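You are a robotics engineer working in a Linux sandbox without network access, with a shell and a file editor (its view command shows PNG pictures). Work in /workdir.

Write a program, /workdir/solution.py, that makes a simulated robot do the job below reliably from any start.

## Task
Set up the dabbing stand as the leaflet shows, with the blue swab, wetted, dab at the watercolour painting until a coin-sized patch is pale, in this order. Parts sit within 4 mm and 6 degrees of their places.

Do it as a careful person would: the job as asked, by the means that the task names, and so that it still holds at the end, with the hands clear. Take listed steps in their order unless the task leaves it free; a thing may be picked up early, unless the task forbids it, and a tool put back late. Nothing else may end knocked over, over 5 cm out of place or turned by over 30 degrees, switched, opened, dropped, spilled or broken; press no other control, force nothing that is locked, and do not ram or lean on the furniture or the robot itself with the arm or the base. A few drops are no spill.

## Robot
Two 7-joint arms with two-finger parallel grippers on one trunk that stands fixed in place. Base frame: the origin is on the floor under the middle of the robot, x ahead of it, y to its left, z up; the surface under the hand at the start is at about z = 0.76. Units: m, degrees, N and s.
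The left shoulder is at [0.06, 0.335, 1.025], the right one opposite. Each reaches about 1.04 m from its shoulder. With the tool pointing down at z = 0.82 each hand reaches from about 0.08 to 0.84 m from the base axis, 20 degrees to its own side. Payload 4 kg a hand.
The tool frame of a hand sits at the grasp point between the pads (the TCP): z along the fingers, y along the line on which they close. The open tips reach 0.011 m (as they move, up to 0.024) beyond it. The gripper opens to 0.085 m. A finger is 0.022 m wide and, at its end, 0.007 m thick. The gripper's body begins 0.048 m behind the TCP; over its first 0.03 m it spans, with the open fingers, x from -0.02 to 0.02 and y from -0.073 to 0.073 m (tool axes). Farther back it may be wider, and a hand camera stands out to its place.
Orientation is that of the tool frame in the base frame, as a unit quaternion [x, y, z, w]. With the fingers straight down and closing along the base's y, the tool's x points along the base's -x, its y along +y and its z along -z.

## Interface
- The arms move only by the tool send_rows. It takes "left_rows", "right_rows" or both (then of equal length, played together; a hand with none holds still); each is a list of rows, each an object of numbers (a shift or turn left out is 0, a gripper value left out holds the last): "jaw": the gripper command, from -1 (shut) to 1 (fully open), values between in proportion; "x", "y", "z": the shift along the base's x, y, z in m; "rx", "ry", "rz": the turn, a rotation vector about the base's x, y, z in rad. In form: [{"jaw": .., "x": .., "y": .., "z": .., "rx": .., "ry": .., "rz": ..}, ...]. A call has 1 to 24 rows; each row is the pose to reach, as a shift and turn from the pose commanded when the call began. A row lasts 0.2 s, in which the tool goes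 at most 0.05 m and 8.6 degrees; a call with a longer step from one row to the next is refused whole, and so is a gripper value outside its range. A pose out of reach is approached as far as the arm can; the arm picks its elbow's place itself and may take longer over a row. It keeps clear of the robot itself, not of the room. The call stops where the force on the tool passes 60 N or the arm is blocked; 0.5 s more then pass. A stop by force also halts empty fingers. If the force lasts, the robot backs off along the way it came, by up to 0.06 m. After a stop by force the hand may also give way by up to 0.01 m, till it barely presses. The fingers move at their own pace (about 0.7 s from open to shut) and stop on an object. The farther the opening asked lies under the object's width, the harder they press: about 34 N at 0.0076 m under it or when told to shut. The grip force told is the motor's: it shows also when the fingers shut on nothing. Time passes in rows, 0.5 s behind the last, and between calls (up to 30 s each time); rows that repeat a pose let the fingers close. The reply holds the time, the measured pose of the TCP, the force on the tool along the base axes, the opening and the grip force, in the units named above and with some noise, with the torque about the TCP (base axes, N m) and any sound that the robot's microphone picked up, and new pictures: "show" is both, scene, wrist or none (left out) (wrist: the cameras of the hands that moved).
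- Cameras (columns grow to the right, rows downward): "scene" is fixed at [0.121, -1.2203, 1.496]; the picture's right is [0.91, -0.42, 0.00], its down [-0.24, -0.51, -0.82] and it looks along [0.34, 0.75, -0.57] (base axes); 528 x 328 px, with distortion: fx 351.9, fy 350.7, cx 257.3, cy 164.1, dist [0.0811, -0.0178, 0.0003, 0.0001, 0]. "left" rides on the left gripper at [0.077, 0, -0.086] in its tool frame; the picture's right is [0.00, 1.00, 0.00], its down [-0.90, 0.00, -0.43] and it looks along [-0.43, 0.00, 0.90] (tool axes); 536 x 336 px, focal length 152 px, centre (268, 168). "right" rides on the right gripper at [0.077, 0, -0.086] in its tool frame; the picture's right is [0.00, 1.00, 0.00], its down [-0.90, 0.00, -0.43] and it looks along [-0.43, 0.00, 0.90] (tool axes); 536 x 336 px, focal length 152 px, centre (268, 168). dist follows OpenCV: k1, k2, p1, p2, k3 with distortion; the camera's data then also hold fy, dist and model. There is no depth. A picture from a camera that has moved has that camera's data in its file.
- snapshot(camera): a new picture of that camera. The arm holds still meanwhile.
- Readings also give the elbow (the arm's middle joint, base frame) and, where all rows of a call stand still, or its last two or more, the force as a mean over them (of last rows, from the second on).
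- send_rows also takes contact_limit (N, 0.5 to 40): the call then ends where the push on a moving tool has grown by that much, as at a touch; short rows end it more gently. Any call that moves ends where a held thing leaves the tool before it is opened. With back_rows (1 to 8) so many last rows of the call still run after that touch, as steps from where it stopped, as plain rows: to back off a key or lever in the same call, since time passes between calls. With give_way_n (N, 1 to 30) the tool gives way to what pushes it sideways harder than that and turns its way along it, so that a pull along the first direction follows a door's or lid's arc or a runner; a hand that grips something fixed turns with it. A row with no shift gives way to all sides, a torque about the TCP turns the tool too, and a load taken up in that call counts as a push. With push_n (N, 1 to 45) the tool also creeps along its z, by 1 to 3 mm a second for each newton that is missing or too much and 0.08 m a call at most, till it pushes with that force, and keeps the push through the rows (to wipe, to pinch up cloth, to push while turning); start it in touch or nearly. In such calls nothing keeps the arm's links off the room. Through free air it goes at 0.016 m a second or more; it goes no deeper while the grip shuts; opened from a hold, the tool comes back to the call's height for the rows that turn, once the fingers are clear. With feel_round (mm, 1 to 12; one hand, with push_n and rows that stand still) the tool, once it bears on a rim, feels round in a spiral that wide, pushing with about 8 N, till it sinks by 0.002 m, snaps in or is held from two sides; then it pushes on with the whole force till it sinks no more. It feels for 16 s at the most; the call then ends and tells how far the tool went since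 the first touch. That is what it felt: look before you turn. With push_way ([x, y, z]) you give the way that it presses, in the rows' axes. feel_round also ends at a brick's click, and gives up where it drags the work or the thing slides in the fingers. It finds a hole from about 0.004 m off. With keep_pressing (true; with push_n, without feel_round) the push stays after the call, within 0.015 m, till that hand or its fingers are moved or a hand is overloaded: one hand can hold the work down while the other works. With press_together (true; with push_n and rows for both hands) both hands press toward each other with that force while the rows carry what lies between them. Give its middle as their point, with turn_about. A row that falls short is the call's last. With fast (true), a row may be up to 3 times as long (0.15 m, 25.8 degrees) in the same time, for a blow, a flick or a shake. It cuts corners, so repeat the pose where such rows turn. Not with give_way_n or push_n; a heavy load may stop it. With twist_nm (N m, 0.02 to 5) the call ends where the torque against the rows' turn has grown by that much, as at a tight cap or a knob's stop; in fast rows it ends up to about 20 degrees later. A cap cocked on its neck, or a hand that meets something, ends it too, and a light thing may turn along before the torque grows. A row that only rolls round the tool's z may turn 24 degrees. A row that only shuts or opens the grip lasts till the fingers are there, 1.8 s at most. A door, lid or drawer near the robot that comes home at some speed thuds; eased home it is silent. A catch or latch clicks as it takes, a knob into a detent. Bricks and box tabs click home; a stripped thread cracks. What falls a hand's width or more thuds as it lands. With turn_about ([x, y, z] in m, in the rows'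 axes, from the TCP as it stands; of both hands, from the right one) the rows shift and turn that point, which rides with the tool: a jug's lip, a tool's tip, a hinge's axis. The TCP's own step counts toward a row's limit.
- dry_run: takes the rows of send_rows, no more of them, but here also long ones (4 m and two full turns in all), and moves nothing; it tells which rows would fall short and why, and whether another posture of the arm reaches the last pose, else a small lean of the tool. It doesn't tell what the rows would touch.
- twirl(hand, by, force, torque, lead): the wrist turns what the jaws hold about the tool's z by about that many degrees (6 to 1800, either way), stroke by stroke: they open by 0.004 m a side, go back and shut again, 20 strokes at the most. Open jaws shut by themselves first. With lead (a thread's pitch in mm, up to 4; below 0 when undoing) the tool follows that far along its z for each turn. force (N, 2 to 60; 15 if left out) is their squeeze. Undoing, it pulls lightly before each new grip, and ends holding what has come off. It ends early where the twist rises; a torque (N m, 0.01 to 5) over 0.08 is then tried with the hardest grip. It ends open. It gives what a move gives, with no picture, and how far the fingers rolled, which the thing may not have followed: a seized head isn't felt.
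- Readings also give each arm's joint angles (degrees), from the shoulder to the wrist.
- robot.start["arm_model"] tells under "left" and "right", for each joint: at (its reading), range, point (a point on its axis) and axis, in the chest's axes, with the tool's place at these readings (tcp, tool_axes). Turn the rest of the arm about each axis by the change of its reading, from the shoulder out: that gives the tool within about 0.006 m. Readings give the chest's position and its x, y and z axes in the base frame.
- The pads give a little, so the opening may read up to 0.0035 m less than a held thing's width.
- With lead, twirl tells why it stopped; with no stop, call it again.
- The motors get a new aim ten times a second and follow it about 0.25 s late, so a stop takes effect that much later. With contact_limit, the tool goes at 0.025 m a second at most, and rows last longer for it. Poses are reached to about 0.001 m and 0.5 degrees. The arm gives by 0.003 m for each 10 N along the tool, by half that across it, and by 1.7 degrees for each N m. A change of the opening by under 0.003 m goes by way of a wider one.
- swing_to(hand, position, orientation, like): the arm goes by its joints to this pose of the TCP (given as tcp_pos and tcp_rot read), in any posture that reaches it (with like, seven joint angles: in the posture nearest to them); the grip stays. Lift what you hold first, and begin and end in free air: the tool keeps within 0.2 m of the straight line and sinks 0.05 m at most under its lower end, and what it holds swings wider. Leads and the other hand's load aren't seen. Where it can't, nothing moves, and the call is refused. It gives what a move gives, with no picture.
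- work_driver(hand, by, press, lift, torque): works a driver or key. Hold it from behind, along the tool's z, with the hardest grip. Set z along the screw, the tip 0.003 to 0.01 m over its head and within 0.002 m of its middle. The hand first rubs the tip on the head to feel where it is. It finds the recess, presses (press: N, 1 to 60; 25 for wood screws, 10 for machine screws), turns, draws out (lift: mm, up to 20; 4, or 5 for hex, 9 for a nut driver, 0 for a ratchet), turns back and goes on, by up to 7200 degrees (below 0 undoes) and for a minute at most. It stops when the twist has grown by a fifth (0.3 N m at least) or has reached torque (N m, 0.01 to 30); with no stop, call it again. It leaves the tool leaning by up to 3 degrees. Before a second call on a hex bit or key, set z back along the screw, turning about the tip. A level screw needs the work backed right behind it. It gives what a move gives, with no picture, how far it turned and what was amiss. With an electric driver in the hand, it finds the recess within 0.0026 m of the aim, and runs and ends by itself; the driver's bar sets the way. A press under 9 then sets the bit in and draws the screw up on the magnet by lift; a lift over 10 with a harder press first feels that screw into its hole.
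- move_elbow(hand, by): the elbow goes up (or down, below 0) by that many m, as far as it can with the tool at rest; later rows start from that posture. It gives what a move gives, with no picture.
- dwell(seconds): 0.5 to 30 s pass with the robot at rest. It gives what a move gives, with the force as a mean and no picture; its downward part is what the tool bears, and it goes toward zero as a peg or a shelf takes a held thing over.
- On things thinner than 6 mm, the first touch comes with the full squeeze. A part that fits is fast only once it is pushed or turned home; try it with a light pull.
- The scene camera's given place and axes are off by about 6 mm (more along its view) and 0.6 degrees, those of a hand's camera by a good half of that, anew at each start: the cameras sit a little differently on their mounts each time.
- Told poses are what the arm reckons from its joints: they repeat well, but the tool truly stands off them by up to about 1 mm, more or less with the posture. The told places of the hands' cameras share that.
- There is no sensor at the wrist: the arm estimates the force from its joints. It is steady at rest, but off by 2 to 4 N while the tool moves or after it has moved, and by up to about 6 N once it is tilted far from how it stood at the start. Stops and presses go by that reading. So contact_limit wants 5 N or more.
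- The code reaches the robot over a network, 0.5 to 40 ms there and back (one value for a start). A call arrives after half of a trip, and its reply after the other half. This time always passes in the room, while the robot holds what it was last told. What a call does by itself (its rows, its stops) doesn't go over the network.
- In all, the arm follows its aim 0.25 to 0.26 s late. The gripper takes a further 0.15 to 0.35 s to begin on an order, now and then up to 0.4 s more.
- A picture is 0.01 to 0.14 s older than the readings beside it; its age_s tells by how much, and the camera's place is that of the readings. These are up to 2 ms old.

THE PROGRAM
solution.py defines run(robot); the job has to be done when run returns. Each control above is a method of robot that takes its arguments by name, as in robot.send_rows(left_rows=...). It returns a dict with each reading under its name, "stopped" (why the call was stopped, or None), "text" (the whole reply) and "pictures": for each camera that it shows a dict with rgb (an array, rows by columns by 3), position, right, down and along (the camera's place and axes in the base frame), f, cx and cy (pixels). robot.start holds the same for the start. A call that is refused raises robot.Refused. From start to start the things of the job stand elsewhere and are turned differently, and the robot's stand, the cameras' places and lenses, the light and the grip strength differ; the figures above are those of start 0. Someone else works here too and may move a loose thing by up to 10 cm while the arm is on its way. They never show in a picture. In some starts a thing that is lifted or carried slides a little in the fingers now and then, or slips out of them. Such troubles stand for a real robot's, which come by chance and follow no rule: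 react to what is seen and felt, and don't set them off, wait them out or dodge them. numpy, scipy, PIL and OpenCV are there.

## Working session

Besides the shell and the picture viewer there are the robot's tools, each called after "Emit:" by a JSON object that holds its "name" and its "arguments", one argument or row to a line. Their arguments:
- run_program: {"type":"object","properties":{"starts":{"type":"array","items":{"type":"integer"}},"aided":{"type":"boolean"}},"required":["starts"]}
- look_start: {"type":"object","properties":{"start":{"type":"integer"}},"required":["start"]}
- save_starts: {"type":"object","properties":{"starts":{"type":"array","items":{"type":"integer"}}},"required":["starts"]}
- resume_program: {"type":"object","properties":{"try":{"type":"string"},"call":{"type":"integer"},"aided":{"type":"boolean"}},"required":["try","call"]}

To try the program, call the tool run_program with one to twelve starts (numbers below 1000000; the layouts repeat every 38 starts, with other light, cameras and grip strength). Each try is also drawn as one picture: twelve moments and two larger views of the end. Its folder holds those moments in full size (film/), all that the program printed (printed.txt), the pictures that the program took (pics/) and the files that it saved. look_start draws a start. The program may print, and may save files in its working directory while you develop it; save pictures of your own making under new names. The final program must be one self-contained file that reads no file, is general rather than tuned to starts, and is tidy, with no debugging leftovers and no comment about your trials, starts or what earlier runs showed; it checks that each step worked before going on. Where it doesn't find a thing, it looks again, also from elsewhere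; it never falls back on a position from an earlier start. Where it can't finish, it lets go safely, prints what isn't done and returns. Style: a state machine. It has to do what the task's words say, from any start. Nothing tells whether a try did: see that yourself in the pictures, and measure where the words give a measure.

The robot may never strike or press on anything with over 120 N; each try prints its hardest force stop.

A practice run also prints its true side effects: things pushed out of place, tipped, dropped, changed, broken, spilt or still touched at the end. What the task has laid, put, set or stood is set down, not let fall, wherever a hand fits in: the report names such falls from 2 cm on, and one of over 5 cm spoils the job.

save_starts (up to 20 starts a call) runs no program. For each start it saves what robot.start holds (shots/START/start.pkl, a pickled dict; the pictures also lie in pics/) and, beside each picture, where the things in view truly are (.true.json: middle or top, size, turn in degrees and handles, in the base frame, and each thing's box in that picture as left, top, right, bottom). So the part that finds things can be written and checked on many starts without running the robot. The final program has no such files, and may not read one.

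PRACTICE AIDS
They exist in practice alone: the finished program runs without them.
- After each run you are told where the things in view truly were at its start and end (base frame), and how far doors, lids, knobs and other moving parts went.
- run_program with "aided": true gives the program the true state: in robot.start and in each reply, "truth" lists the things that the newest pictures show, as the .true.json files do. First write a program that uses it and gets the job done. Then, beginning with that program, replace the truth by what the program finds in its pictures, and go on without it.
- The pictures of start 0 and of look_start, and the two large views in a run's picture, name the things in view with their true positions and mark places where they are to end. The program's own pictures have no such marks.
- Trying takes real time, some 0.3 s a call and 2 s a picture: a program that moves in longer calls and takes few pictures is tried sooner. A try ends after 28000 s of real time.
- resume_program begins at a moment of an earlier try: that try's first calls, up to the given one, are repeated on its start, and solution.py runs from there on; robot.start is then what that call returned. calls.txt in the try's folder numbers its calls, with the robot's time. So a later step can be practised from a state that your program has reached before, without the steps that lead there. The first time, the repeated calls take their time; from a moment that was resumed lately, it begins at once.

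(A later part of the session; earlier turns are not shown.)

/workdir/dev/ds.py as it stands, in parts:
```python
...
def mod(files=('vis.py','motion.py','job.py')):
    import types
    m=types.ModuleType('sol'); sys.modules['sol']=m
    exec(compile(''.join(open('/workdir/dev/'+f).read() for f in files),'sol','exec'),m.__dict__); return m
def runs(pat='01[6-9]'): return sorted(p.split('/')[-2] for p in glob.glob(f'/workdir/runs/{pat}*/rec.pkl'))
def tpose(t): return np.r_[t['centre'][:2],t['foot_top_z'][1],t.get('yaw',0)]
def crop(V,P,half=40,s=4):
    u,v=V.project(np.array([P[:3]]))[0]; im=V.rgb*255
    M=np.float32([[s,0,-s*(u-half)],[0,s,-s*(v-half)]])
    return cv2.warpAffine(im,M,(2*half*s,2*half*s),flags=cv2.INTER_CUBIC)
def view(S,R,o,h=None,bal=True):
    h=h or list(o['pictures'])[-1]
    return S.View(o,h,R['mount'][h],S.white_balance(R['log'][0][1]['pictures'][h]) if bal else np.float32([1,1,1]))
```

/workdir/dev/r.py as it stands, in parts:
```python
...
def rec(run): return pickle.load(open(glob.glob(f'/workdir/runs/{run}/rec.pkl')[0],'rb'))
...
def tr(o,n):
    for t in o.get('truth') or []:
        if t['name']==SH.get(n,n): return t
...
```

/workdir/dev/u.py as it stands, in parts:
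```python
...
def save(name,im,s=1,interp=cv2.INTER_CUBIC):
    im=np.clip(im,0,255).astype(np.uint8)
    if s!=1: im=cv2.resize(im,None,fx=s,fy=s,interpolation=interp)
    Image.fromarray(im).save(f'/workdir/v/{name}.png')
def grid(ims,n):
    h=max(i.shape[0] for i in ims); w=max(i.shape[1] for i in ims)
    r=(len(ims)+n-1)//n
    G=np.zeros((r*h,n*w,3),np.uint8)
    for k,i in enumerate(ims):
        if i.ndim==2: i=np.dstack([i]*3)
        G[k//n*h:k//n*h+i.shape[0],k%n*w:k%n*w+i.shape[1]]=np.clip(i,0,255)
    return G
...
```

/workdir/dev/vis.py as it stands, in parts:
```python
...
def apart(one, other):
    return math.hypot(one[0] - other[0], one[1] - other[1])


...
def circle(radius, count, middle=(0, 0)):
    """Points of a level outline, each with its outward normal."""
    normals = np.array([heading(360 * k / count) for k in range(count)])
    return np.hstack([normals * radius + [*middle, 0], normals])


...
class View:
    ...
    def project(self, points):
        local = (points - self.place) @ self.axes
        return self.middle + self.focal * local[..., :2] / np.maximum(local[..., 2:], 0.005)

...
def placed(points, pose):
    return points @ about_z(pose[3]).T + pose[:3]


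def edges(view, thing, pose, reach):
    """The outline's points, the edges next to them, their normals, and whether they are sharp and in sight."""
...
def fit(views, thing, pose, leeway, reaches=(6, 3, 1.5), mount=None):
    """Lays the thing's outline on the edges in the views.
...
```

```bash
cd /workdir/dev; sed -n 400,800p job.py; cat ds.py r.py tail.py
```

```text
        arm.grip(load.width + 0.012)
        self.load, self.where[part] = None, seat
        view = arm.look(arm.aim.at(seat[2] + 0.055), step=0.025)
        if not self.sits(view, part):
            self.watch_stand(view.without([part.bulk(seat)]))
            if not self.sits(view, part):
                raise Setback(f"the {part.name} doesn't sit in its recess")
        return self.note_seated(part)

    def note_seated(self, part):
        self.seated.append(part)
        self.where[part] = self.seat(part)
        print(f"The {part.name} sits in its recess.")
        return self.decide

    def lower_into(self, seat):
        """Lowers the part till it bears; if it bears too high, feels round for the recess."""
        arm, load = self.arm, self.load
        goal = load.stance_for(seat[:3], load.yaw)
        arm.go(goal.shifted(0.05 * UP))
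        if arm.go(goal.shifted((SEAT_DEPTH + 0.008) * UP), step=0.005, contact_limit=8, look=True):
            load.watch(arm.view())
            arm.go(goal.shifted(arm.lag - 0.004 * UP), step=0.003, contact_limit=7)
        load.check()
        too_high, on_rim = seat[2] + 0.0035, seat[2] + SEAT_DEPTH - 0.004
        if load.pose[2] > too_high:
            load.watch(arm.look(contact_limit=40))
        if load.pose[2] > too_high:
            arm.follow([arm.aim] * 3, push_n=10, feel_round=4)
            load.check()
        if load.pose[2] > on_rim:
            raise Setback(f"the {load.thing.name} doesn't go into its recess")

    def check_stand(self):
        """Looks whether every part still sits, and takes up again any that doesn't."""
        stand = self.where[STAND]
        arm = self.use(self.arm)
        for twist in (20, 110):
            yaw = arm.yaw_at(stand, twist)
            view = arm.look(arm.within_reach(Stance(at_height(stand, TABLE + 0.19) + 0.04 * heading(yaw), yaw)))
            self.watch_stand(view)
            astray = [part for part in self.seated if not self.sits(view, part)]
            if not astray:
                self.stand_checked = True
                return self.decide
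        self.seated = [part for part in self.seated if part not in astray]
        raise Setback("out of place: " + ", ".join(part.name for part in astray))

    # ---- states: dabbing

    def choose_patch(self):
        """Picks the stretch of the painting that is most evenly coloured and has nothing lying on it."""
        self.where.pop(PAINTING, None)
        self.look_for(PAINTING, (self.right,), FAR_LOOKOUTS)
        arm, painting = self.right, self.where[PAINTING]
        over = Stance(at_height(painting, TABLE + 0.13), arm.yaw_at(painting, 20))
        view = arm.look(arm.within_reach(over), opening=PEEP)
        found = search(view, PAINTING, painting, 0.04)
        if not found:
            self.forget(PAINTING)
        painting = found[0][1]
        places = painting[:3] + square(0.11, MAP_CELL)
        disc = np.uint8(np.linalg.norm(square(PATCH_RADIUS + 0.007, MAP_CELL), axis=-1) < PATCH_RADIUS + 0.007)
        strength = pigment(view, places)
        merit = cv2.erode(strength, disc) + 0.3 * cv2.filter2D(strength, -1, disc / disc.sum())
        merit -= 8 * np.maximum(np.linalg.norm((places - self.left.shoulder)[..., :2], axis=-1) - 0.86, 0)
        merit[PAINTING.beyond((places - painting[:3]) @ about_z(painting[3])) > -0.025] = -np.inf
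        patch = places[np.unravel_index(merit.argmax(), merit.shape)]
        self.patch_stance = arm.within_reach(Stance(at_height(patch, TABLE + 0.055), arm.yaw_at(patch, 20)))
        self.patch_before = pigment(arm.look(self.patch_stance, opening=PEEP), patch + square(0.08, MAP_CELL))
        self.patch = patch
        return self.decide

    def sight_holder(self, view):
        """The holder's pose, also where it was moved."""
        known = self.where[HOLDER]
        guesses = [known] + [pose for _, pose in search(view, HOLDER, known, 0.12)]
        result = max((fit_rough(view, HOLDER, pose, 0) for pose in guesses), key=lambda each: each.merit)
        return result.pose if result.merit > 0.72 else self.forget(HOLDER)

    def swab_in_holder(self):
        """Looks at the holder from the side and from behind; returns the swab's foot and axis, or None."""
        if HOLDER not in self.where:
            self.look_for(HOLDER, (self.left,), FAR_LOOKOUTS)
        arm, holder = self.use(self.left), self.where[HOLDER]
        yaw = arm.yaw_at(holder, 80)
        stance = Stance(at_height(holder, TABLE + 0.14) - 0.04 * heading(yaw), yaw, 8)
        aside = arm.look(arm.within_reach(stance), opening=0.06)
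        holder = self.where[HOLDER] = self.sight_holder(aside)
        yaw = arm.yaw_at(holder, 10)
        near = Stance(holder[:3] + about_z(yaw) @ SWAB_HOLD + 0.03 * (UP - heading(yaw)), yaw, SWAB_TILT)
        behind = arm.look(near.at(arm.aim.place[2]), near, opening=0.04)
        result = fit([aside, behind], HOLDER, holder, (0.01, 0, 8), (4, 2, 1.5))
        if not result.good:
            raise Setback("the two views of the holder don't agree")
        self.where[HOLDER] = result.pose
        return standing_swab([aside, behind], result.pose[:3] - HOLE_DEPTH * UP)

    def take_swab(self):
        arm, swab = self.left, self.swab_in_holder()
        if swab is None:
            self.where[SWAB] = self.where[HOLDER]
            raise Setback("the swab isn't in its holder")
        self.close_on_swab(*swab, arm.aim.yaw)
        arm.go(arm.aim.shifted(0.03 * UP), step=0.008)
        return self.decide

    def close_on_swab(self, foot, axis, yaw):
        """Brings the fingers round the stick, as far as there is room for them, and takes it."""
        arm = self.arm
        take, axes = swab_grasp(foot, axis, yaw)
        if arm.go(take.shifted(0.03 * UP), step=0.012, opening=SWAB_ROOM, contact_limit=8):
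            arm.go(take.shifted(arm.lag), step=0.004, contact_limit=6)
            arm.grip(0.0)
        offset = (foot - arm.tcp) @ axes * [1, 0, 1]
        full_grip = offset[0] + SWAB_HOLD[0] < 0.003
        load = Load(arm, SWAB, STICK, arm.aim, offset, SWAB_TILT, fit_for_dabbing=full_grip and arm is self.left)
        if not load.is_held:
            arm.grip(SWAB_ROOM)
            arm.go(arm.aim.shifted(0.06 * UP))
            raise Setback("the fingers didn't close on the swab's stick")
        self.load = load

    def find_swab(self):
        """Looks round where the swab was lost; returns its middle and axis, and the views of it."""
        lost = self.where[SWAB]
        arm = self.use(min((self.left, self.right), key=lambda each: apart(lost, each.shoulder)))

        def look_at(place, twist, back=0.0):
            yaw = arm.yaw_at(place, twist)
            place = np.clip(at_height(place, TABLE + 0.12), (0.36, -0.3, 0), (0.8, 0.6, 1))
            return arm.look(arm.within_reach(Stance(place, yaw, 25)).shifted(-back * heading(yaw)), opening=0.085)

        sightings, failures = [], self.failures(self.recover_swab)
        for reach, bearing in [(0, 0)] + [(0.1 + 0.1 * (failures % 3), 60 * k + 25 * failures) for k in range(6)]:
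            place = lost[:3] + reach * heading(bearing)
            view = look_at(place, 30).without(each[1] + box_corners(*[(-0.015, 0.015)] * 3) for each in sightings)
            score, middle, _ = sight_swab(view, place, 0.2)
            if score > 0.12:
                rough = view.behind(middle, TABLE + 0.02)
                views = [look_at(rough, 5), look_at(rough, 45, 0.06), look_at(rough, 85)]
                sightings.append((*locate_swab(views, rough), views))
                if sightings[-1][0] > 0.4:
                    break
        if not any(each[0] > 0.22 for each in sightings):
            raise Setback("the swab is nowhere to be seen")
        _, middle, axis, views = max(sightings, key=lambda each: each[0])
        return middle, settled(axis), views

    def plan_swab_grasp(self, middle, axis):
        """Brings out an arm that can take the swab; returns its way there and the swab's axis as it will hold it."""
        change_hands = self.failures(self.recover_swab) % 3 == 2 and abs(axis[2]) < 0.9
        for arm in (self.right, self.left) if change_hands else (self.left, self.right):
            options = []
            for top, twist in itertools.product((axis, -axis), range(0, 261, 5)):
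                yaw = arm.yaw_at(middle, twist)
                skew = top @ heading(yaw + 90)
                upper = unit(top - skew * heading(yaw + 90))
                take, _ = swab_grasp(middle - SWAB.height / 2 * upper, upper, yaw)
                folded = take.axes[:, 2] @ unit(take.wrist - arm.shoulder) < -0.55
                if abs(skew) < 0.4 and -62 < take.tilt < 40 and 0.26 < arm.stretch(take) < 0.72 and not folded:
                    options.append((abs(skew) + abs(arm.stretch(take) - 0.55) + abs(twist - 100) / 1000
                                    + 50 * self.crowding(take.shifted(0.009 * UP), SWAB_ROOM), take, upper))
            if options:
                self.overview = self.use(arm).view()
            for _, take, upper in sorted(options, key=lambda option: option[0])[:20]:
                path = [arm.within_reach(Stance(at_height(take.place, FREE_HEIGHT), take.yaw, tilt))
                        for tilt in (0, take.tilt)] + [take.shifted(0.075 * UP)]
                if arm.can_pass([*path, take, replace(take, tilt=take.tilt - 5)]):
                    return path, upper
        raise Setback("the swab lies where no hand can take it")

    def recover_swab(self):
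        """Picks up a swab that has fallen, with the fingers at the same slant to it as ever."""
        if HOLDER in self.where and apart(self.where[SWAB], self.where[HOLDER]) < 0.04 and self.swab_in_holder():
            del self.where[SWAB]
            return self.decide
        middle, axis, views = self.find_swab()
        path, upper = self.plan_swab_grasp(middle, axis)
        arm = self.arm
        _, middle, _ = refine_swab([*views, arm.look(*path, opening=0.06)], middle, axis)
        self.close_on_swab(middle - SWAB.height / 2 * upper, upper, arm.aim.yaw)
        del self.where[SWAB]
        arm.go(arm.aim.at(path[-1].place[2]), step=0.015)
        arm.go(*path[1::-1])
        if self.load.fit_for_dabbing:
            arm.go_home()
        return self.decide

    def stand_swab(self):
        """Stands the swab on bare table, for the left hand to take it with a full grip."""
        arm, load = self.arm, self.load
        if self.overview is None:
            self.overview = self.use(arm).view()
        places = np.array([0.5, 0.25, TABLE]) + square(0.25, 0.004)
        own, left = (np.linalg.norm((places - each.shoulder)[..., :2], axis=-1) for each in (arm, self.left))
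        cost = clutter(self.overview, places, 18) + ramp(own, 0.8, 0.88) + ramp(abs(left - 0.52), 0.08, 0.3)
        spot = places[np.unravel_index(cost.argmin(), cost.shape)]
        self.carry_swab(spot, TABLE)
        down = load.stance_for(spot + 0.002 * UP, arm.aim.yaw)
        arm.go(down.shifted(0.015 * UP))
        arm.go(down.shifted(arm.lag), step=0.003, contact_limit=6)
        arm.grip(SWAB_ROOM)
        self.load, self.where[SWAB] = None, spot
        arm.go(arm.aim.backed(0.06), step=0.02)
        return self.decide

    def carry_swab(self, goal, lowest):
        """Brings the swab's foot over the goal, with a yaw at which the arm can also lower it there."""
        arm, load = self.arm, self.load
        height = CARRY_HEIGHT + 0.01
        risen = arm.aim.at(max(arm.aim.place[2], load.stance_for(height * UP, 0).place[2]))

        def awkwardness(stance):
            low = stance.shifted((lowest - height) * UP)
            return (abs(arm.twist_of(stance) - 15) + 3000 * max(0.33 - arm.stretch(low), 0)
                    + 3000 * max(0.2 - low.wrist[0], 0) + 3000 * max(arm.stretch(stance) - 0.71, 0))

        stances = [load.stance_for(at_height(goal, height), arm.yaw_at(goal, twist)) for twist in range(-10, 140, 10)]
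        for stance in sorted(stances, key=awkwardness):
            if arm.can_pass([risen, stance, stance.shifted((lowest - height) * UP)]):
                return load.watch(arm.look(risen, stance))
        arm.go_home()
        raise Setback("the swab can't be brought there")

    def wet_swab(self):
        """Rinses a used swab in the yellow cup, and wets it in the blue one."""
        arm = self.arm
        for cup, plunges in ((YELLOW_CUP, 2), (BLUE_CUP, 1))[not self.swab_used:]:
            seat = self.seat(cup)
            floor = seat[2] - cup.height
            self.carry_swab(seat, floor + 0.02)
            result = fit([arm.view()], cup, seat, (0.01, 0, 0), (4, 2, 1.5))
            if result.match < 0.45 or apart(result.pose, seat) > 0.006:
                self.stand_checked = False
                raise Setback(f"the {cup.name} isn't where it was")
            over = arm.aim
            deep = self.load.stance_for(at_height(seat, floor + 0.02), over.yaw)
            stir, drained = 0.011 * deep.axes[:, 1], deep.shifted(0.023 * UP)
            plunge = [deep, deep, deep.shifted(stir), deep.shifted(-stir), deep, drained, drained]
            arm.follow([drained] + plunge * plunges + [drained, over])
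        return self.dab

    def feel_paper(self, spot):
        """Lowers the swab in small steps till the hand sinks no more; returns the stance where it just touches."""
        arm, load = self.arm, self.load
        start = load.stance_for(at_height(spot, self.paper + 0.002), arm.aim.yaw)
        arm.go(start.shifted(0.012 * UP))
        if not arm.go(start, step=0.002, contact_limit=7):
            self.paper = load.pose[2]
            arm.go(arm.aim.shifted(0.02 * UP))
            raise Setback("the swab met the paper early")
        heights = [arm.tcp[2]]
        while len(heights) < 4 or heights[-4] - heights[-1] > 0.00045:
            if len(heights) > 30:
                raise Setback("the swab doesn't meet the paper")
            arm.follow([arm.aim.shifted(-0.00025 * UP), arm.aim.shifted(-0.0005 * UP)])
            heights.append(arm.tcp[2])
        self.paper = load.pose[2]
        return start.at(heights[-1])

    def dab(self):
        """One round of light, straight dabs; the swab moves sideways only while it is lifted."""
        arm, offsets = self.arm, self.rounds[0]
        self.carry_swab(self.patch + offsets[0], self.paper - 0.004)
        self.swab_used = True
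        middle = self.feel_paper(self.patch + offsets[0]).shifted(-offsets[0])
        arm.follow([middle.shifted(offsets.pop(0) + DAB_LIFT * UP)] * 2)
        profile = (DAB_LIFT, DAB_LIFT, 0.0008, -DAB_DEPTH, -DAB_DEPTH, 0.001, DAB_LIFT, DAB_LIFT)
        while offsets:
            batch, offsets[:] = offsets[:3], offsets[3:]
            if not arm.follow([middle.shifted(offset + z * UP) for offset in batch for z in profile], contact_limit=9):
                break
        early = bool(arm.reply["stopped"])
        if not offsets:
            self.rounds.pop(0)
        arm.go(arm.aim.shifted(0.02 * UP))
        if early or not self.load.is_held:
            raise Setback("a dab did not go as it should")
        return self.decide

    def check_patch(self):
        """Compares the patch with how it looked before, and plans more dabs where colour is left."""
        arm = self.use(self.right)
        places = square(0.08, MAP_CELL)
        radius = np.linalg.norm(places, axis=-1)
        view = arm.look(self.patch_stance.at(TABLE + 0.13), self.patch_stance, opening=PEEP)
        left = pigment(view, self.patch + places) / np.maximum(self.patch_before, 0.05)
        untouched = np.median(left[(radius > 0.02) & (radius < 0.026)])
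        if untouched < 0.5:
            raise Setback("the painting doesn't show as it did before")
        gone = 1 - left / untouched
        pale = (gone > PALE) & (radius < 0.02)
        width = 2 * MAP_CELL * math.sqrt(pale.sum() / math.pi)
        middle = places[pale].mean(0) if width > COIN / 2 else np.zeros(3)
        core = np.linalg.norm(places - middle, axis=-1) < COIN / 2 - 0.001
        self.pale = width >= COIN and pale[core].mean() > 0.95
        print(f"The pale patch is {1000 * width:.0f} mm wide; {gone[core].mean():.0%} of its colour is gone.")
        self.touch_ups += 1
        if not self.pale and self.touch_ups <= 3:
            for offsets in dab_rounds():
                self.rounds.append([offset for offset in offsets if np.linalg.norm(offset) < COIN / 2 and
                                    gone[np.linalg.norm(places - middle - offset, axis=-1) < 0.002].mean() < PALE])
            coloured = [offset for offsets in self.rounds for offset in offsets]
            self.rounds = [short_tour(coloured[k:k + 8], middle) for k in range(0, len(coloured), 8)]
        return self.decide

    def return_swab(self):
        """Stands the swab in its holder; if it bears on the holder's top, feels round for the hole."""
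        arm, load = self.arm, self.load
        if HOLDER not in self.where:
            self.look_for(HOLDER, (arm,), FAR_LOOKOUTS)
        known = self.where[HOLDER]
        self.carry_swab(known, TABLE)
        seen = self.sight_holder(arm.view())
        if apart(seen, known) > 0.004:
            self.where[HOLDER] = seen
            raise Setback("the holder has been moved")
        floor = known[:3] - HOLE_DEPTH * UP
        goal = load.stance_for(floor, arm.aim.yaw)
        arm.go(goal.shifted((HOLE_DEPTH + 0.012) * UP))
        arm.go(goal.shifted((HOLE_DEPTH + 0.004) * UP), step=0.003, contact_limit=7)
        arm.go(goal.shifted(arm.lag + 0.0005 * UP), step=0.002, contact_limit=6)
        on_top = goal.place[2] + HOLE_DEPTH - 0.007
        if arm.tcp[2] > on_top:
            arm.follow([arm.aim] * 3, push_n=6, feel_round=4, push_way=[0, 0, -1])
        load.check()
        if arm.tcp[2] > on_top:
            arm.go(arm.aim.shifted(0.03 * UP))
            self.where[HOLDER] = self.sight_holder(arm.look(arm.aim.shifted(0.03 * UP)))
            raise Setback("the swab doesn't go into its holder")
        arm.grip(0.04)
        self.load, self.stand_checked = None, False
        if standing_swab([arm.look(arm.aim.backed(0.06), step=0.02)], floor) is None:
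            self.where[SWAB] = known
        return self.decide

    # ---- states: ending

    def give_up(self):
        """Sets down what is held, where it was taken."""
        if self.load:
            arm, load = self.load.arm, self.load
            try:
                if arm is not self.arm:
                    self.use(arm)
                arm.withdraw(arm.within_reach(load.taken.at(TABLE + 0.16)))
                arm.go(load.taken.shifted(0.05 * UP))
                arm.go(load.taken.shifted(-0.005 * UP), step=0.003, contact_limit=7)
                arm.grip(max(load.width + 0.012, 0.03))
                self.load = None
            except (Setback, self.robot.Refused) as trouble:
                print(f"Not done: setting down what is held ({trouble}).")
        return self.finish

    def finish(self):
        try:
            if self.arm:
                self.arm.withdraw(self.arm.parked)
        except (Setback, self.robot.Refused) as trouble:
            print(f"Not done: parking the hand ({trouble}).")
        undone = [f"the {part.name} isn't in the stand" for part in SEATS if part not in self.seated]
        if not self.pale:
            undone.append("no pale patch of a coin's size has been seen")
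        if SWAB in self.where:
            undone.append("the swab isn't back in its holder")
        print("Not done: " + "; ".join(undone) + "." if undone else "The job is done.")
        return None


def run(robot):
    Job(robot).run()
import sys; sys.path.insert(0,'/workdir/dev')
from r import *
import importlib.util
def mod(files=('vis.py','motion.py','job.py')):
    import types
    m=types.ModuleType('sol'); sys.modules['sol']=m
    exec(compile(''.join(open('/workdir/dev/'+f).read() for f in files),'sol','exec'),m.__dict__); return m
def runs(pat='01[6-9]'): return sorted(p.split('/')[-2] for p in glob.glob(f'/workdir/runs/{pat}*/rec.pkl'))
def tpose(t): return np.r_[t['centre'][:2],t['foot_top_z'][1],t.get('yaw',0)]
def crop(V,P,half=40,s=4):
    u,v=V.project(np.array([P[:3]]))[0]; im=V.rgb*255
    M=np.float32([[s,0,-s*(u-half)],[0,s,-s*(v-half)]])
    return cv2.warpAffine(im,M,(2*half*s,2*half*s),flags=cv2.INTER_CUBIC)
def view(S,R,o,h=None,bal=True):
    h=h or list(o['pictures'])[-1]
    return S.View(o,h,R['mount'][h],S.white_balance(R['log'][0][1]['pictures'][h]) if bal else np.float32([1,1,1]))
import sys, pickle, glob, numpy as np
from u import *
from scipy.spatial.transform import Rotation
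np.set_printoptions(precision=4,suppress=True,linewidth=200)
def rec(run): return pickle.load(open(glob.glob(f'/workdir/runs/{run}/rec.pkl')[0],'rb'))
SH={'block':'pink blotting block','pot':'black swab pot','yellow':'yellow rinse cup','blue':'blue water cup','stand':'stone dabbing stand','swab':'blue swab','holder':'stone swab holder'}
NM={'pink block':'block','black pot':'pot','yellow cup':'yellow','blue cup':'blue','stand':'stand','swab holder':'holder'}
def tr(o,n):
    for t in o.get('truth') or []:
        if t['name']==SH.get(n,n): return t
def dump(run,a=0,b=10**9,hand=None):
    R=rec(run); pics={c:o for t,o,c in R['log']}; prev=None
    for i,(n,tag,k,o,txt) in enumerate(R['calls']):
        h=hand
        if h is None:
            h='right'
            if prev is not None and 'left_tcp_pos' in o:
                dl=np.linalg.norm(np.subtract(o['left_tcp_pos'],prev['left_tcp_pos']))+abs(o['left_grip_width']-prev['left_grip_width']); dr=np.linalg.norm(np.subtract(o['right_tcp_pos'],prev['right_tcp_pos']))+abs(o['right_grip_width']-prev['right_grip_width'])
                h=('left' if dl>dr else 'right') if max(dl,dr)>0.0004 else last
            last=h
        if 'left_tcp_pos' in o: prev=o
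        if not a<=i<=b: continue
        if n=='dry_run': print(i,'dry',tag,txt[:110].replace('\n',' ')); continue
        if h+'_tcp_rot' not in o: print(i,n); continue
        M=Rotation.from_quat(o[h+'_tcp_rot']).as_matrix()
        print(i,f"{o['clock']:.0f}s",'/'.join(x for x in tag.split('/') if x[0]!='_')[-36:],h[0],np.array(o[h+'_tcp_pos']),f"y{np.degrees(np.arctan2(-M[0,1],M[1,1])):.0f} t{np.degrees(np.arccos(min(1,-M[2,2]))):.1f} w{o[h+'_grip_width']:.4f}",'F',np.array(o[h+'_contact_force']).round(0),{a:b for a,b in k.items() if a not in('show','position','orientation','like','hand')} or '',(o['stopped'] or '')[15:150],'')
        for c,fn,name,nv,pose,m,v in R['fits']:
            if c==i:
                t=tr(pics[c],NM[name]) if c in pics else None
                e=''
                if t and 'foot_top_z' in t: e=f"err {(pose[:3]-np.r_[t['centre'][:2],t['foot_top_z'][1]])*1000} {(pose[3]-t.get('yaw',0)+90)%180-90:.1f}"
                print('      fit',fn,name,nv,pose[:3],f'{pose[3]:.1f} m{m:.2f} v{v:.2f}',e)
def find(run,word):
    return [i for i,c in enumerate(rec(run)['calls']) if word in c[1] or word in (c[3].get('stopped') or '')]
def track(run,n,a=0,b=10**9):
    for t,o,c in rec(run)['log']:
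        T=tr(o,n)
        if a<=c<=b and T and 'left_tcp_pos' in o:
            h=list(o['pictures'])[-1]; print(c,t[-30:],n,T['centre'],'tilt',T.get('tilt'),'yaw',T.get('yaw'),T.get('foot_top_z'),'rel',(np.array(T['centre'])-o[h+'_tcp_pos']).round(4),f"w{o[h+'_grip_width']:.4f}")
def show(run,cs,box=(0,336,0,536),s=1,n=3,name='a'):
    ims=[]
    for t,o,c in rec(run)['log']:
        if c in cs:
            h=list(o['pictures'])[-1]; ims.append(lab(cv2.resize(np.asarray(o['pictures'][h]['rgb'])[box[0]:box[1],box[2]:box[3]],None,fx=s,fy=s,interpolation=cv2.INTER_CUBIC),c))
    save(name,grid(ims,n))
def _main():
    with np.printoptions(precision=4): dump(sys.argv[1],*map(int,sys.argv[2:4]))
def states(run):
    prev=None
    for i,c in enumerate(rec(run)['calls']):
        t=[x for x in c[1].split('/') if x[0]!='_']; s=t[0] if t else ''
        if s!=prev and s not in('use','decide'): print(i,s,end=' | '); prev=s
    print()
if __name__=='__main__': _main()


# ======== dev only
import pickle, sys, inspect
STOP_AT=None
class Rec:
    def __init__(s,r):
        s.r=r; s.start=r.start; s.Refused=r.Refused; s.log=[]; s.tag='start'; s.calls=[]; s.note('start',{},r.start)
    def note(s,n,k,o):
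        f=[x.function for x in inspect.stack(0)[2:12] if x.function not in('run','<lambda>','follow','<module>','_run')]
        tag='/'.join(f[::-1][-4:])
        s.calls.append((n,tag,{a:b for a,b in k.items() if not a.endswith('rows')},{a:b for a,b in o.items() if a not in('pictures','truth','text')},o['text'][:260] if o.get('stopped') or n=='dry_run' or 'push_n' in k else ''))
        if o.get('pictures'): s.log.append((tag,{a:b for a,b in o.items() if a!='text'},len(s.calls)-1))
        return o
    def __getattr__(s,n):
        f=getattr(s.r,n)
        return lambda **k: s.note(n,k,f(**k))
FITS=[]
_fit=fit
def fit(views,thing,*a,**k):
    r=_fit(views,thing,*a,**k); FITS.append((len(REC.calls)-1,sys._getframe(1).f_code.co_name,thing.name,len(views),r.pose.copy(),r.match,r.visible)); return r
def run(robot):
    global REC
    REC=r=Rec(robot); j=Job(r)
    if STOP_AT=='short':
        j.rounds=j.rounds[:2]; j.rounds[0]=j.rounds[0][:4]; j.rounds[1]=j.rounds[1][:4]; j.pale=True
    elif STOP_AT: setattr(j,STOP_AT,j.finish)
    try: j.run()
    finally: pickle.dump({'log':r.log,'calls':r.calls,'fits':FITS,'mount':{a.hand:a.mount for a in(j.left,j.right)},'patch':j.patch},open('rec.pkl','wb'))
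```

```bash
cd /workdir/dev; cat > t55.py <<'E'
from ds import *
S=mod()
run='028_start5015'
R=rec(run)
pics={c:o for t,o,c in R['log']}
print(R['mount'])
ims=[]
for a,b in((123,124),(129,130)):
    A,B=view(S,R,pics[a]),view(S,R,pics[b])
    T=tpose(tr(pics[b],'holder')); print(T, tr(pics[b],'holder'))
    for V in (A,B):
        f=S.fit([V],S.HOLDER,T,(0.01,0,8),(4,2,1.5)); print((f.pose-T)*[1000,1000,1000,1],f.match)
    f=S.fit([A,B],S.HOLDER,T,(0.01,0,8),(4,2,1.5)); print('both',(f.pose-T)*[1000,1000,1000,1],f.match)
    for V in (A,B):
        s=8;half=32
        im=np.ascontiguousarray(np.clip(crop(V,T,half,s),0,255).astype(np.uint8))
        u,v=V.project(np.array([T[:3]]))[0]
        pts,px,n,sharp,vis=S.edges(V,S.HOLDER,f.pose,3)
        for p,q,sh in zip(V.project(S.placed(pts,f.pose)),px,sharp):
            cv2.circle(im,(int(s*(p[0]-u+half)),int(s*(p[1]-v+half))),2,(255,0,0),-1)
            if sh: cv2.circle(im,(int(s*(q[0]-u+half)),int(s*(q[1]-v+half))),2,(0,255,0),-1)
        ims.append(im)
save('a',grid(ims,2))
E
python3 t55.py
```

```text
{'left': array([ 0.0015,  0.0051,  0.0046,  0.0128,  0.0011, -0.0038]), 'right': array([ 0.0011,  0.0011, -0.0036, -0.0018,  0.002 ,  0.0022])}
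[   0.747    0.288    0.784 -112.   ] {'name': 'stone swab holder', 'centre': [0.747, 0.288, 0.772], 'size': [0.044, 0.044, 0.024], 'yaw': -112.0, 'tilt': 0, 'foot_top_z': [0.76, 0.784]}
[2.0362 0.7432 0.     0.3254] 1.0
[-0.8566 -0.5569  0.     -0.322 ] 0.9833333333333333
both [ 1.0829 -1.2382  0.     -0.3019] 0.5166666666666667
[   0.747    0.288    0.784 -112.   ] {'name': 'stone swab holder', 'centre': [0.747, 0.288, 0.772], 'size': [0.044, 0.044, 0.024], 'yaw': -112.0, 'tilt': 0, 'foot_top_z': [0.76, 0.784]}
[ 2.3656  0.5193  0.     -0.0477] 0.9833333333333333
[-0.9822 -0.8673  0.     -0.2778] 0.9833333333333333
both [ 1.3923 -1.7228  0.     -0.2664] 0.5
```

View /workdir/v/a.png

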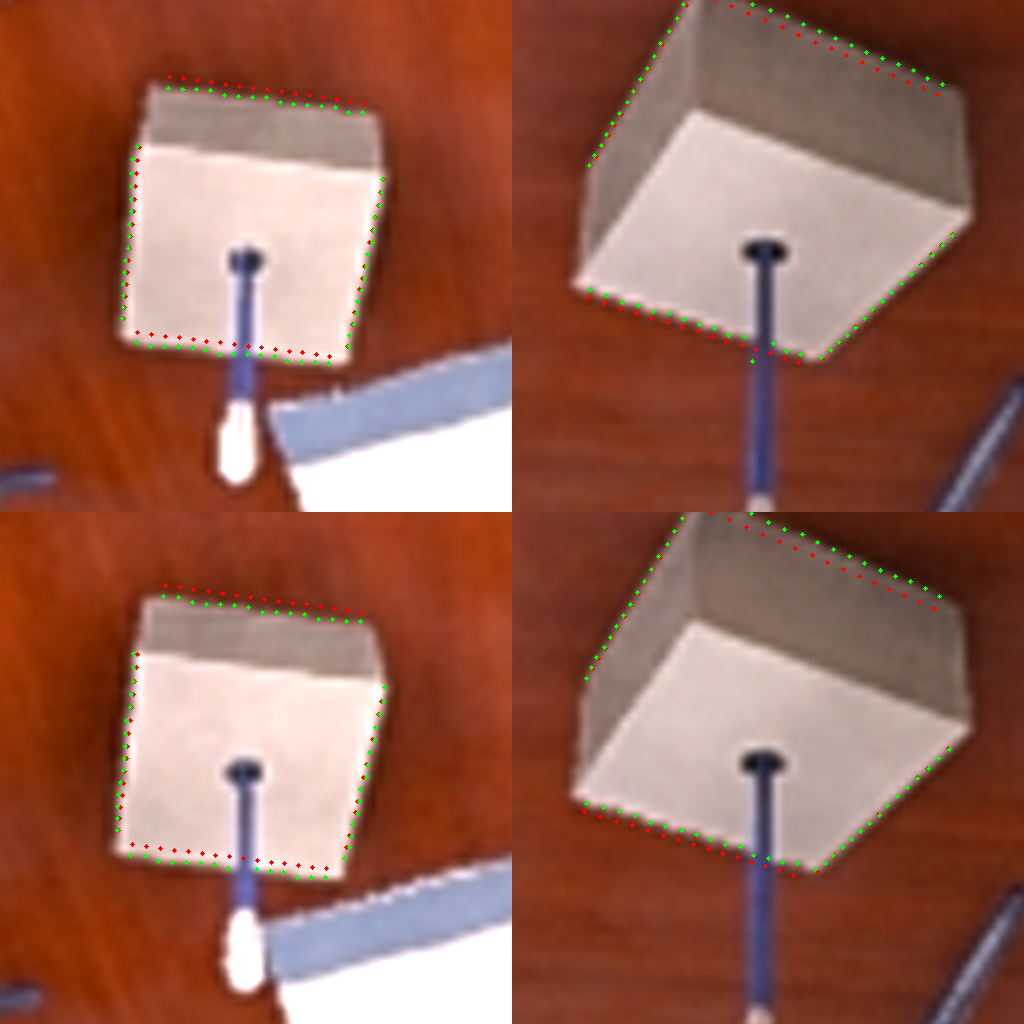

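```bash
cd /workdir/dev; python3 r.py 028_start5015 0 40 | grep -v "fit_rough\|note" | cut -c1-170; cat > t56.py <<'E'
from ds import *
S=mod()
for run in runs('02[468]'):
    R=rec(run)
    pics={c:o for t,o,c in R['log']}
    for c,fn,name,nv,pose,m,v in R['fits']:
        if fn=='swab_in_holder' and c in pics and tr(pics[c],'holder'):
            A,B=view(S,R,pics[c-1]),view(S,R,pics[c])
            T=tpose(tr(pics[c],'holder'))
            fa,fb=(S.fit([V],S.HOLDER,T,(0.01,0,8),(4,2,1.5)) for V in (A,B))
            print(run,c,'m%.2f'%m,((pose-T)[:2]*1000).round(1),'A',((fa.pose-T)[:2]*1000).round(1),'%.2f'%fa.match,'B',((fb.pose-T)[:2]*1000).round(1),'%.2f'%fb.match,'d %.1f'%(1000*S.apart(fa.pose,fb.pose)),(R['mount']['left']*1000).round(1))
            break
E
python3 t56.py
```

```text
0 0s  r [ 0.4841 -0.247   1.0446] y-0 t0.2 w0.0852 F [0. 0. 0.]   
1 2s get_ready/withdraw/go l [0.3996 0.22   1.1003] y-0 t0.4 w0.0852 F [ 1.  0. -0.]   
2 3s get_ready/withdraw/go r [ 0.3999 -0.22    1.0999] y-0 t0.3 w0.0852 F [ 1. -0. -0.]   
3 4s use/go_home/withdraw/go r [ 0.4002 -0.22    1.0998] y-0 t0.3 w0.0852 F [ 1. -0.  0.]   
4 6s get_ready/use/go_home l [0.4004 0.2197 1.0998] y0 t0.3 w0.0852 F [ 0.  0. -1.]   
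5 8s get_ready/look l [0.3999 0.22   1.0599] y-0 t0.2 w0.0852 F [1. 1. 2.]   
      fit fit_stand stand 1 [ 0.4254 -0.1549  0.7835] 7.7 m1.00 v1.00 err [-4.6296  0.1147 -0.5133] -0.3
      fit fit_stand stand 1 [ 0.4254 -0.1549  0.7835] 7.7 m1.00 v1.00 err [-4.6265  0.1048 -0.5148] -0.3
      fit fit_stand stand 1 [ 0.4254 -0.155   0.7834] 187.7 m0.81 v1.00 err [-4.573  -0.017  -0.6163] -0.3
      fit fit_stand stand 1 [ 0.4254 -0.155   0.7834] 187.7 m0.81 v1.00 err [-4.5832  0.021  -0.5838] -0.3
      fit fit_stand stand 1 [0.5876 0.4559 0.7663] 90.5 m0.48 v0.79 err [157.6154 610.9471 -17.6782] 82.5
      fit fit_stand stand 1 [0.586  0.4538 0.7691] 90.2 m0.46 v0.78 err [156.0338 608.8039 -14.9102] 82.2
      fit fit_stand stand 1 [0.5871 0.4555 0.7669] 270.6 m0.46 v0.74 err [157.1211 610.5016 -17.0729] 82.6
      fit fit_stand stand 1 [0.586  0.4541 0.769 ] 270.1 m0.46 v0.74 err [155.9576 609.1337 -14.9711] 82.1
      fit fit_stand stand 1 [0.4895 0.085  0.7836] 6.7 m0.56 v0.92 err [ 59.4749 239.9946  -0.3513] -1.3
      fit fit_stand stand 1 [0.4738 0.0863 0.7851] 6.5 m0.24 v0.94 err [ 43.7994 241.3393   1.0664] -1.5
      fit fit_stand stand 1 [0.4708 0.0836 0.7858] 186.6 m0.44 v0.94 err [ 40.8411 238.578    1.7793] -1.4
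      fit fit_stand stand 1 [0.4724 0.0881 0.7876] 186.6 m0.21 v0.94 err [ 42.4492 243.1142   3.6019] -1.4
      fit fit_stand stand 1 [0.7513 0.1    0.7459] 19.9 m0.27 v0.87 err [321.2607 255.0019 -38.069 ] 11.9
      fit fit_stand stand 1 [0.734  0.1122 0.773 ] 20.1 m0.20 v0.88 err [304.0048 267.2285 -11.0213] 12.1
      fit fit_stand stand 1 [0.7798 0.0973 0.7229] 201.6 m0.28 v0.89 err [349.7927 252.2943 -61.054 ] 13.6
      fit fit_stand stand 1 [0.731  0.1157 0.7755] 197.9 m0.22 v0.89 err [300.9697 270.6931  -8.5139] 9.9
6 13s get_ready/use/withdraw/go l [0.3303 0.5807 1.0201] y70 t0.3 w0.0852 F [ 0. -1. -0.]   
7 13s use/go_home/withdraw/go l [0.3305 0.5803 1.0201] y70 t0.1 w0.0852 F [ 0. -1. -1.]   
8 15s get_ready/use/go_home l [0.3305 0.5802 1.0201] y70 t0.1 w0.0852 F [1. 0. 0.]   
9 16s get_ready/look r [ 0.3996 -0.2205  1.0599] y-0 t0.1 w0.0852 F [-0.  1.  1.]   
      fit fit_stand stand 1 [ 0.4297 -0.1581  0.7801] 8.3 m1.00 v1.00 err [-0.2916 -3.0944 -3.8516] 0.3
      fit fit_stand stand 1 [ 0.4297 -0.1581  0.7801] 8.3 m1.00 v1.00 err [-0.288  -3.0851 -3.8859] 0.3
      fit fit_stand stand 1 [ 0.4298 -0.1581  0.7799] 188.3 m0.80 v1.00 err [-0.2208 -3.0878 -4.1295] 0.3
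      fit fit_stand stand 1 [ 0.4298 -0.1581  0.7798] 188.3 m0.80 v1.00 err [-0.2115 -3.0782 -4.1706] 0.3
10 20s use/go_home/withdraw/go r [ 0.4001 -0.2198  1.1001] y-0 t0.1 w0.0852 F [-1. -0. -0.]   
11 20s calibrate/use/go_home r [ 0.4    -0.2199  1.0997] y-0 t0.1 w0.0852 F [-1. -0. -0.]   
12 22s calibrate/look r [ 0.4296 -0.1577  0.9599] y11 t0.1 w0.0852 F [-1. -2.  0.]   
      fit fit_stand stand 1 [ 0.4305 -0.1573  0.7803] 8.4 m1.00 v1.00 err [ 0.4503 -2.342  -3.6559] 0.4
      fit fit_stand stand 1 [ 0.4305 -0.1573  0.7803] 8.4 m1.00 v1.00 err [ 0.4534 -2.3373 -3.6645] 0.4
13 24s calibrate/look r [ 0.5001 -0.1471  0.8748] y8 t0.1 w0.0852 F [ 1.  0. -1.]   
14 26s calibrate/look r [ 0.3604 -0.1674  0.8752] y14 t0.1 w0.0852 F [ 1. -0. -0.]   
15 30s calibrate/look r [ 0.4308 -0.1569  0.8998] y-74 t0.3 w0.0852 F [-0. -0. -1.]   
16 33s calibrate/look r [ 0.4302 -0.1573  0.8754] y-154 t0.2 w0.0852 F [1. 0. 0.]   
      fit calibrate stand 5 [ 0.4301 -0.1555  0.784 ] 8.3 m0.99 v0.79 err [ 0.1312 -0.4697  0.    ] 0.3
17 34s calibrate/use/withdraw/go r [ 0.4304 -0.1573  0.8897] y-154 t0.2 w0.0852 F [-0. -0. -1.]   
18 36s calibrate/use/withdraw/go r [ 0.4307 -0.1572  0.9501] y-154 t0.1 w0.0852 F [-1. -1. -2.]   
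19 39s calibrate/use/withdraw/go r [ 0.3296 -0.5801  1.0202] y-70 t0.1 w0.0852 F [ 1.  1. -0.]   
20 42s use/go_home/withdraw/go l [0.4001 0.2199 1.0998] y-0 t0.1 w0.0852 F [-1.  1. -1.]   
21 43s calibrate/use/go_home l [0.4001 0.2202 1.0998] y-0 t0.2 w0.0852 F [-1.  1. -1.]   
22 46s calibrate/look l [ 0.4296 -0.1554  0.9595] y-38 t0.3 w0.0852 F [ 1. -1.  1.]   
      fit fit_stand stand 1 [ 0.4284 -0.1546  0.7878] 7.7 m1.00 v1.00 err [-1.6176  0.4173  3.7554] -0.3
      fit fit_stand stand 1 [ 0.4284 -0.1546  0.7877] 7.7 m1.00 v1.00 err [-1.6176  0.4167  3.7412] -0.3
23 48s calibrate/look l [ 0.4974 -0.1452  0.875 ] y-33 t0.2 w0.0852 F [-0.  0.  1.]   
24 50s calibrate/look l [ 0.3587 -0.1637  0.8754] y-44 t0.2 w0.0852 F [ 1. -0.  0.]   
25 54s calibrate/look l [ 0.4287 -0.1545  0.8996] y47 t0.3 w0.0852 F [-0. -0.  0.]   
26 57s calibrate/look l [ 0.4282 -0.1553  0.875 ] y127 t0.1 w0.0852 F [1. 1. 1.]   
      fit calibrate stand 5 [ 0.431  -0.1554  0.784 ] 8.0 m0.88 v0.77 err [ 0.9977 -0.3606  0.    ] -0.0
27 59s pick_part/use/withdraw/go l [ 0.4279 -0.1548  0.8902] y127 t0.1 w0.0852 F [ 0.  0. -2.]   
28 60s pick_part/use/withdraw/go l [ 0.4283 -0.155   0.9501] y127 t0.1 w0.0852 F [ 1. -0. -1.]   
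29 64s pick_part/use/withdraw/go l [0.3292 0.5801 1.0197] y70 t0.2 w0.0852 F [ 0. -1.  0.]   
30 68s use/go_home/withdraw/go r [ 0.4002 -0.2195  1.1002] y-0 t0.4 w0.0852 F [ 0. -1. -0.]   
31 69s pick_part/use/go_home r [ 0.4005 -0.2197  1.0997] y0 t0.1 w0.0852 F [-0. -1.  0.]   
32 72s pick_part/look r [ 0.376  -0.4937  0.9299] y-58 t0.1 w0.0852 F [ 0. -0. -1.]   
33 dry _run_code/pick_part/plan_grasp/can_pass every row is in reach
34 74s pick_part/look r [ 0.3536 -0.4624  0.8392] y-99 t0.1 w0.0804 F [ 1. -0.  1.]   
      fit fit_part pink block 2 [ 0.3541 -0.4629  0.7876] 170.6 m1.00 v1.00 err [-0.9014  0.0968 -0.3898] -0.4
35 76s pick_part/close_on/go r [ 0.3538 -0.4626  0.8121] y-99 t0.1 w0.0804 F [ 1. -0.  1.]   
36 78s pick_part/close_on/go r [ 0.3541 -0.4631  0.7915] y-99 t0.1 w0.0804 F [0. 0. 1.] {'contact_limit': 10}  
      fit close_on pink block 1 [ 0.3541 -0.4628  0.7876] 170.3 m1.00 v1.00 err [-0.9021  0.2126 -0.3578] -0.7
37 79s pick_part/close_on/grip r [ 0.354  -0.4631  0.7914] y-99 t0.1 w0.0600 F [ 0. -0.  1.] {'contact_limit': 40}  
38 81s seat_part/go r [ 0.3541 -0.4632  0.867 ] y-99 t0.1 w0.0600 F [ 0. -0. -0.]   
39 84s seat_part/look r [ 0.427  -0.1283  0.8664] y-82 t0.4 w0.0600 F [ 1. -1. -0.]   
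      fit fit_stand stand 1 [ 0.4303 -0.155   0.784 ] 8.3 m1.00 v0.54 err [0.2666 0.0214 0.    ] 0.3
      fit fit_stand stand 1 [ 0.4303 -0.155   0.784 ] 8.3 m1.00 v0.54 err [0.2631 0.0238 0.    ] 0.3
40 86s seat_part/lower_into/go r [ 0.4264 -0.1288  0.853 ] y-82 t0.1 w0.0600 F [ 1. -0.  0.]   
024_start1026 130 m0.87 [ 0.4 -0.3] A [-0.1  1. ] 0.98 B [ 1.4 -0.2] 1.00 d 1.9 [ 0.6 -3.1 -1.2 -4.8  0.6 -5.5]
024_start1027 117 m0.98 [ 0.6 -0.1] A [0.5 0.1] 0.98 B [ 0.9 -0.2] 0.98 d 0.5 [-1.5  0.3  5.2  8.4  1.9  2.9]
024_start1031 219 m0.95 [0.5 0.5] A [0.3 0.8] 1.00 B [1.6 0.1] 1.00 d 1.5 [ 0.5  1.6  4.   3.9  1.6 -7.6]
024_start1034 141 m0.93 [ 1.  -0.1] A [0.5 0.6] 0.98 B [ 1.3 -0.4] 0.95 d 1.3 [-4.3 -2.8  2.2 -0.4  0.6  1.2]
024_start1035 117 m0.95 [1.6 0.8] A [1.3 1.6] 0.98 B [2.9 0.8] 1.00 d 1.8 [ 0.9 -0.2  1.1  6.3  8.  -3.9]
024_start1040 117 m0.98 [ 0.4 -0.1] A [0.2 0. ] 0.98 B [ 0.7 -0.1] 1.00 d 0.6 [ 1.4 -1.7  1.8  3.2 -0.6 -4.3]
024_start1043 119 m0.98 [ 0.4 -1. ] A [ 0.4 -0.6] 0.98 B [ 0.5 -1.1] 1.00 d 0.6 [ 1.9 -2.4  1.5  3.3  3.4 -6.5]
024_start1044 127 m0.82 [0.2 0.7] A [0.  0.6] 0.83 B [0.5 0.8] 0.98 d 0.5 [-0.5 -0.9  2.4  0.   6.2  1.3]
024_start1045 117 m0.98 [ 0.9 -0.2] A [0.5 0. ] 1.00 B [ 1.9 -0.2] 1.00 d 1.4 [ 1.5  0.7 -4.4  0.3 -3.   0.1]
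024_start1046 127 m0.98 [ 1.6 -0.5] A [ 1.1 -0.3] 0.98 B [ 1.9 -0.7] 1.00 d 1.0 [-1.9 -2.3 -1.3 -0.6  4.3  1.6]
024_start1048 120 m0.98 [ 0.8 -0.2] A [ 0.5 -0.1] 0.98 B [ 1.4 -0.2] 1.00 d 1.0 [-4.1 -2.6 -7.1 -3.7 -0.4  0.3]
024_start1049 119 m1.00 [0.4 0.1] A [0.2 0.2] 1.00 B [1.2 0.2] 1.00 d 1.0 [-2.   0.9  1.8 -5.4 -2.2 -3.7]
026_start1062 127 m0.90 [1.2 0.6] A [0.6 0.4] 0.92 B [1.5 0.6] 0.98 d 0.9 [ 1.2 -1.7 -2.9  1.8 -2.3 -1. ]
026_start1063 117 m0.98 [0.6 0.7] A [0.3 0.8] 1.00 B [0.8 0.7] 0.98 d 0.5 [ 2.5  1.7  4.2  2.8 -0.5  5.4]
026_start1066 122 m1.00 [1.  0.2] A [0.7 0.3] 1.00 B [1.3 0.1] 1.00 d 0.6 [ 3.4 -2.2 -3.5 -2.4  1.1  2.3]
026_start1067 120 m0.98 [1.  0.3] A [0.7 0.2] 0.98 B [2.  0.1] 1.00 d 1.3 [ 0.6 -4.7 -3.3 -4.6  7.6 -4.5]
026_start1068 119 m0.95 [-0.7  0.1] A [-1.   0.4] 0.95 B [-0.1  0.1] 1.00 d 1.0 [-0.3 -2.7  5.1  0.9  1.7 -5. ]
026_start1070 115 m0.95 [ 1.5 -1.1] A [ 1.3 -0.6] 0.95 B [ 1.7 -1.2] 0.98 d 0.7 [ 4.1 -1.6  4.5  2.1 -4.5  1.9]
026_start1071 115 m0.95 [0.3 0.7] A [0.1 1.2] 0.95 B [0.9 0.5] 1.00 d 1.1 [ 1.4 -0.3 -3.2 -2.2  0.5  0.6]
026_start1074 122 m0.97 [-0.   0.3] A [-0.4  0.3] 0.98 B [0.9 0.5] 1.00 d 1.3 [ 2.6 -0.4 -5.7 -1.9 -0.3 -4.1]
026_start1075 132 m0.88 [0.2 0.8] A [0.1 0.8] 0.90 B [0.2 0.8] 0.98 d 0.1 [-4.5 -1.4 -3.2  0.  -3.6 -1.3]
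026_start1076 117 m1.00 [ 0.3 -0.4] A [ 0.3 -0.3] 1.00 B [ 0.4 -0.5] 1.00 d 0.2 [-0.   4.3  3.1  1.4 -6.4 -0.7]
026_start1077 127 m0.98 [0.5 0.1] A [0.5 0.8] 1.00 B [ 0.6 -0.2] 0.98 d 1.0 [ 0.6  3.2  6.3 -2.1 -0.5 -6.2]
026_start1079 126 m0.90 [1.3 0.4] A [1.1 0.4] 0.90 B [1.7 0.5] 1.00 d 0.6 [ 2.8  2.1 -3.2 -0.3  1.   9.7]
028_start5006 115 m0.98 [0.  0.2] A [-0.1  0.2] 0.98 B [0.1 0.1] 1.00 d 0.2 [-3.1  1.3  6.8  9.7 -8.   0.7]
028_start5015 124 m0.52 [ 1.1 -1.2] A [2.  0.7] 1.00 B [-0.9 -0.6] 0.98 d 3.2 [ 1.5  5.1  4.6 12.8  1.1 -3.8]
028_start5018 117 m0.98 [ 0.9 -0.4] A [ 0.6 -0.5] 1.00 B [ 1.2 -0.4] 0.98 d 0.5 [ -5.2  -0.1  -1.1  -3.7   3.1 -11.7]
028_start5027 119 m0.92 [-1.6  1.1] A [-0.7  1.4] 0.97 B [-2.  1.] 0.97 d 1.4 [ 2.5  0.3  0.4 -4.4  4.4 -8.3]
028_start5033 119 m1.00 [-0.7  0.1] A [-0.8 -0.4] 1.00 B [-0.3  0.3] 1.00 d 0.8 [-0.9  4.1  2.7 -5.9 -4.3  9.8]
```

```bash
cd /workdir/dev; cat > t57.py <<'E'
from ds import *
S=mod()
for run in runs('02[468]'):
    R=rec(run)
    print(run,[(c,round(m,2)) for c,fn,name,nv,pose,m,v in R['fits'] if fn=='calibrate'],end='; ')
print()
run='028_start5015'
R=rec(run)
pics={c:o for t,o,c in R['log']}
Vs=[view(S,R,pics[c]) for c in range(22,27)]
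T=tpose(tr(pics[26],'stand'))
ims=[]
F=[x for x in R['fits'] if x[1]=='calibrate'][-1]
for c,V in zip(range(22,27),Vs):
    f=S.fit([V],S.STAND,T,(0.02,0.004,8),(6,3,1.5)); print(c,((f.pose-T)*[1000,1000,1000,1]).round(2),f.match,pics[c]['pictures']['left'].get('age_s'),pics[c]['left_joint angles'] if 'left_joint angles' in pics[c] else '')
    s=2
    im=np.ascontiguousarray(cv2.resize(np.clip(V.rgb*255,0,255).astype(np.uint8),None,fx=s,fy=s,interpolation=cv2.INTER_CUBIC))
    pts,px,n,sharp,vis=S.edges(V,S.STAND,F[4],3)
    P=V.project(S.placed(pts,F[4]))
    for p,q,sh,nn in zip(P,px,sharp,n):
        if sh:
            e=(q-p)@nn
            cv2.line(im,(int(s*p[0]),int(s*p[1])),(int(s*(p[0]+8*e*nn[0])),int(s*(p[1]+8*e*nn[1]))),(0,255,0),1)
    ims.append(im[:,200:900])
save('a',grid(ims,3))
E
python3 t57.py
```

```text
024_start1026 [(16, 0.94), (26, 0.96)]; 024_start1027 [(16, 0.99), (26, 1.0)]; 024_start1031 [(16, 0.87), (26, 1.0)]; 024_start1034 [(16, 1.0), (26, 1.0)]; 024_start1035 [(16, 1.0), (26, 0.99)]; 024_start1040 [(16, 0.94), (26, 1.0)]; 024_start1043 [(16, 0.99), (26, 1.0)]; 024_start1044 [(16, 0.99), (26, 0.99)]; 024_start1045 [(16, 0.95), (26, 0.99)]; 024_start1046 [(16, 0.94), (26, 0.88)]; 024_start1048 [(16, 1.0), (26, 0.81)]; 024_start1049 [(16, 0.98), (26, 0.99)]; 026_start1062 [(16, 0.97), (26, 0.91)]; 026_start1063 [(16, 0.96), (26, 1.0)]; 026_start1066 [(16, 0.93), (26, 0.93)]; 026_start1067 [(16, 0.97), (26, 0.99)]; 026_start1068 [(16, 0.99), (26, 0.92)]; 026_start1070 [(16, 0.81), (26, 1.0)]; 026_start1071 [(16, 0.81), (26, 1.0)]; 026_start1074 [(16, 1.0), (26, 0.83)]; 026_start1075 [(16, 0.92), (26, 0.88)]; 026_start1076 [(16, 1.0), (26, 1.0)]; 026_start1077 [(16, 0.99), (26, 0.99)]; 026_start1079 [(16, 0.88), (26, 0.92)]; 028_start5006 [(16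, 0.84), (26, 0.94)]; 028_start5015 [(16, 0.99), (26, 0.88)]; 028_start5018 [(16, 0.83), (26, 0.98)]; 028_start5027 [(16, 1.0), (26, 0.98)]; 028_start5033 [(16, 1.0), (26, 0.98)]; 
22 [ 1.68 -0.34  0.6  -0.04] 1.0 0.076 [31.8, 58.1, -65.0, 52.3, 50.5, 92.4, 140.1]
23 [ 1.09 -0.32  0.2  -0.13] 1.0 0.068 [28.6, 66.3, -62.4, 49.7, 54.2, 86.2, 141.7]
24 [ 0.84 -0.56 -0.74 -0.1 ] 1.0 0.074 [31.9, 60.6, -65.2, 70.4, 53.7, 79.7, 131.6]
25 [ 0.59 -0.31 -0.26 -0.03] 1.0 0.085 [33.6, 55.7, -48.0, 59.7, 38.6, 78.8, 58.8]
26 [ 1.73 -0.22 -0.05  0.33] 0.98 0.074 [39.3, 52.7, -30.8, 62.2, 25.6, 71.3, -14.8]
```

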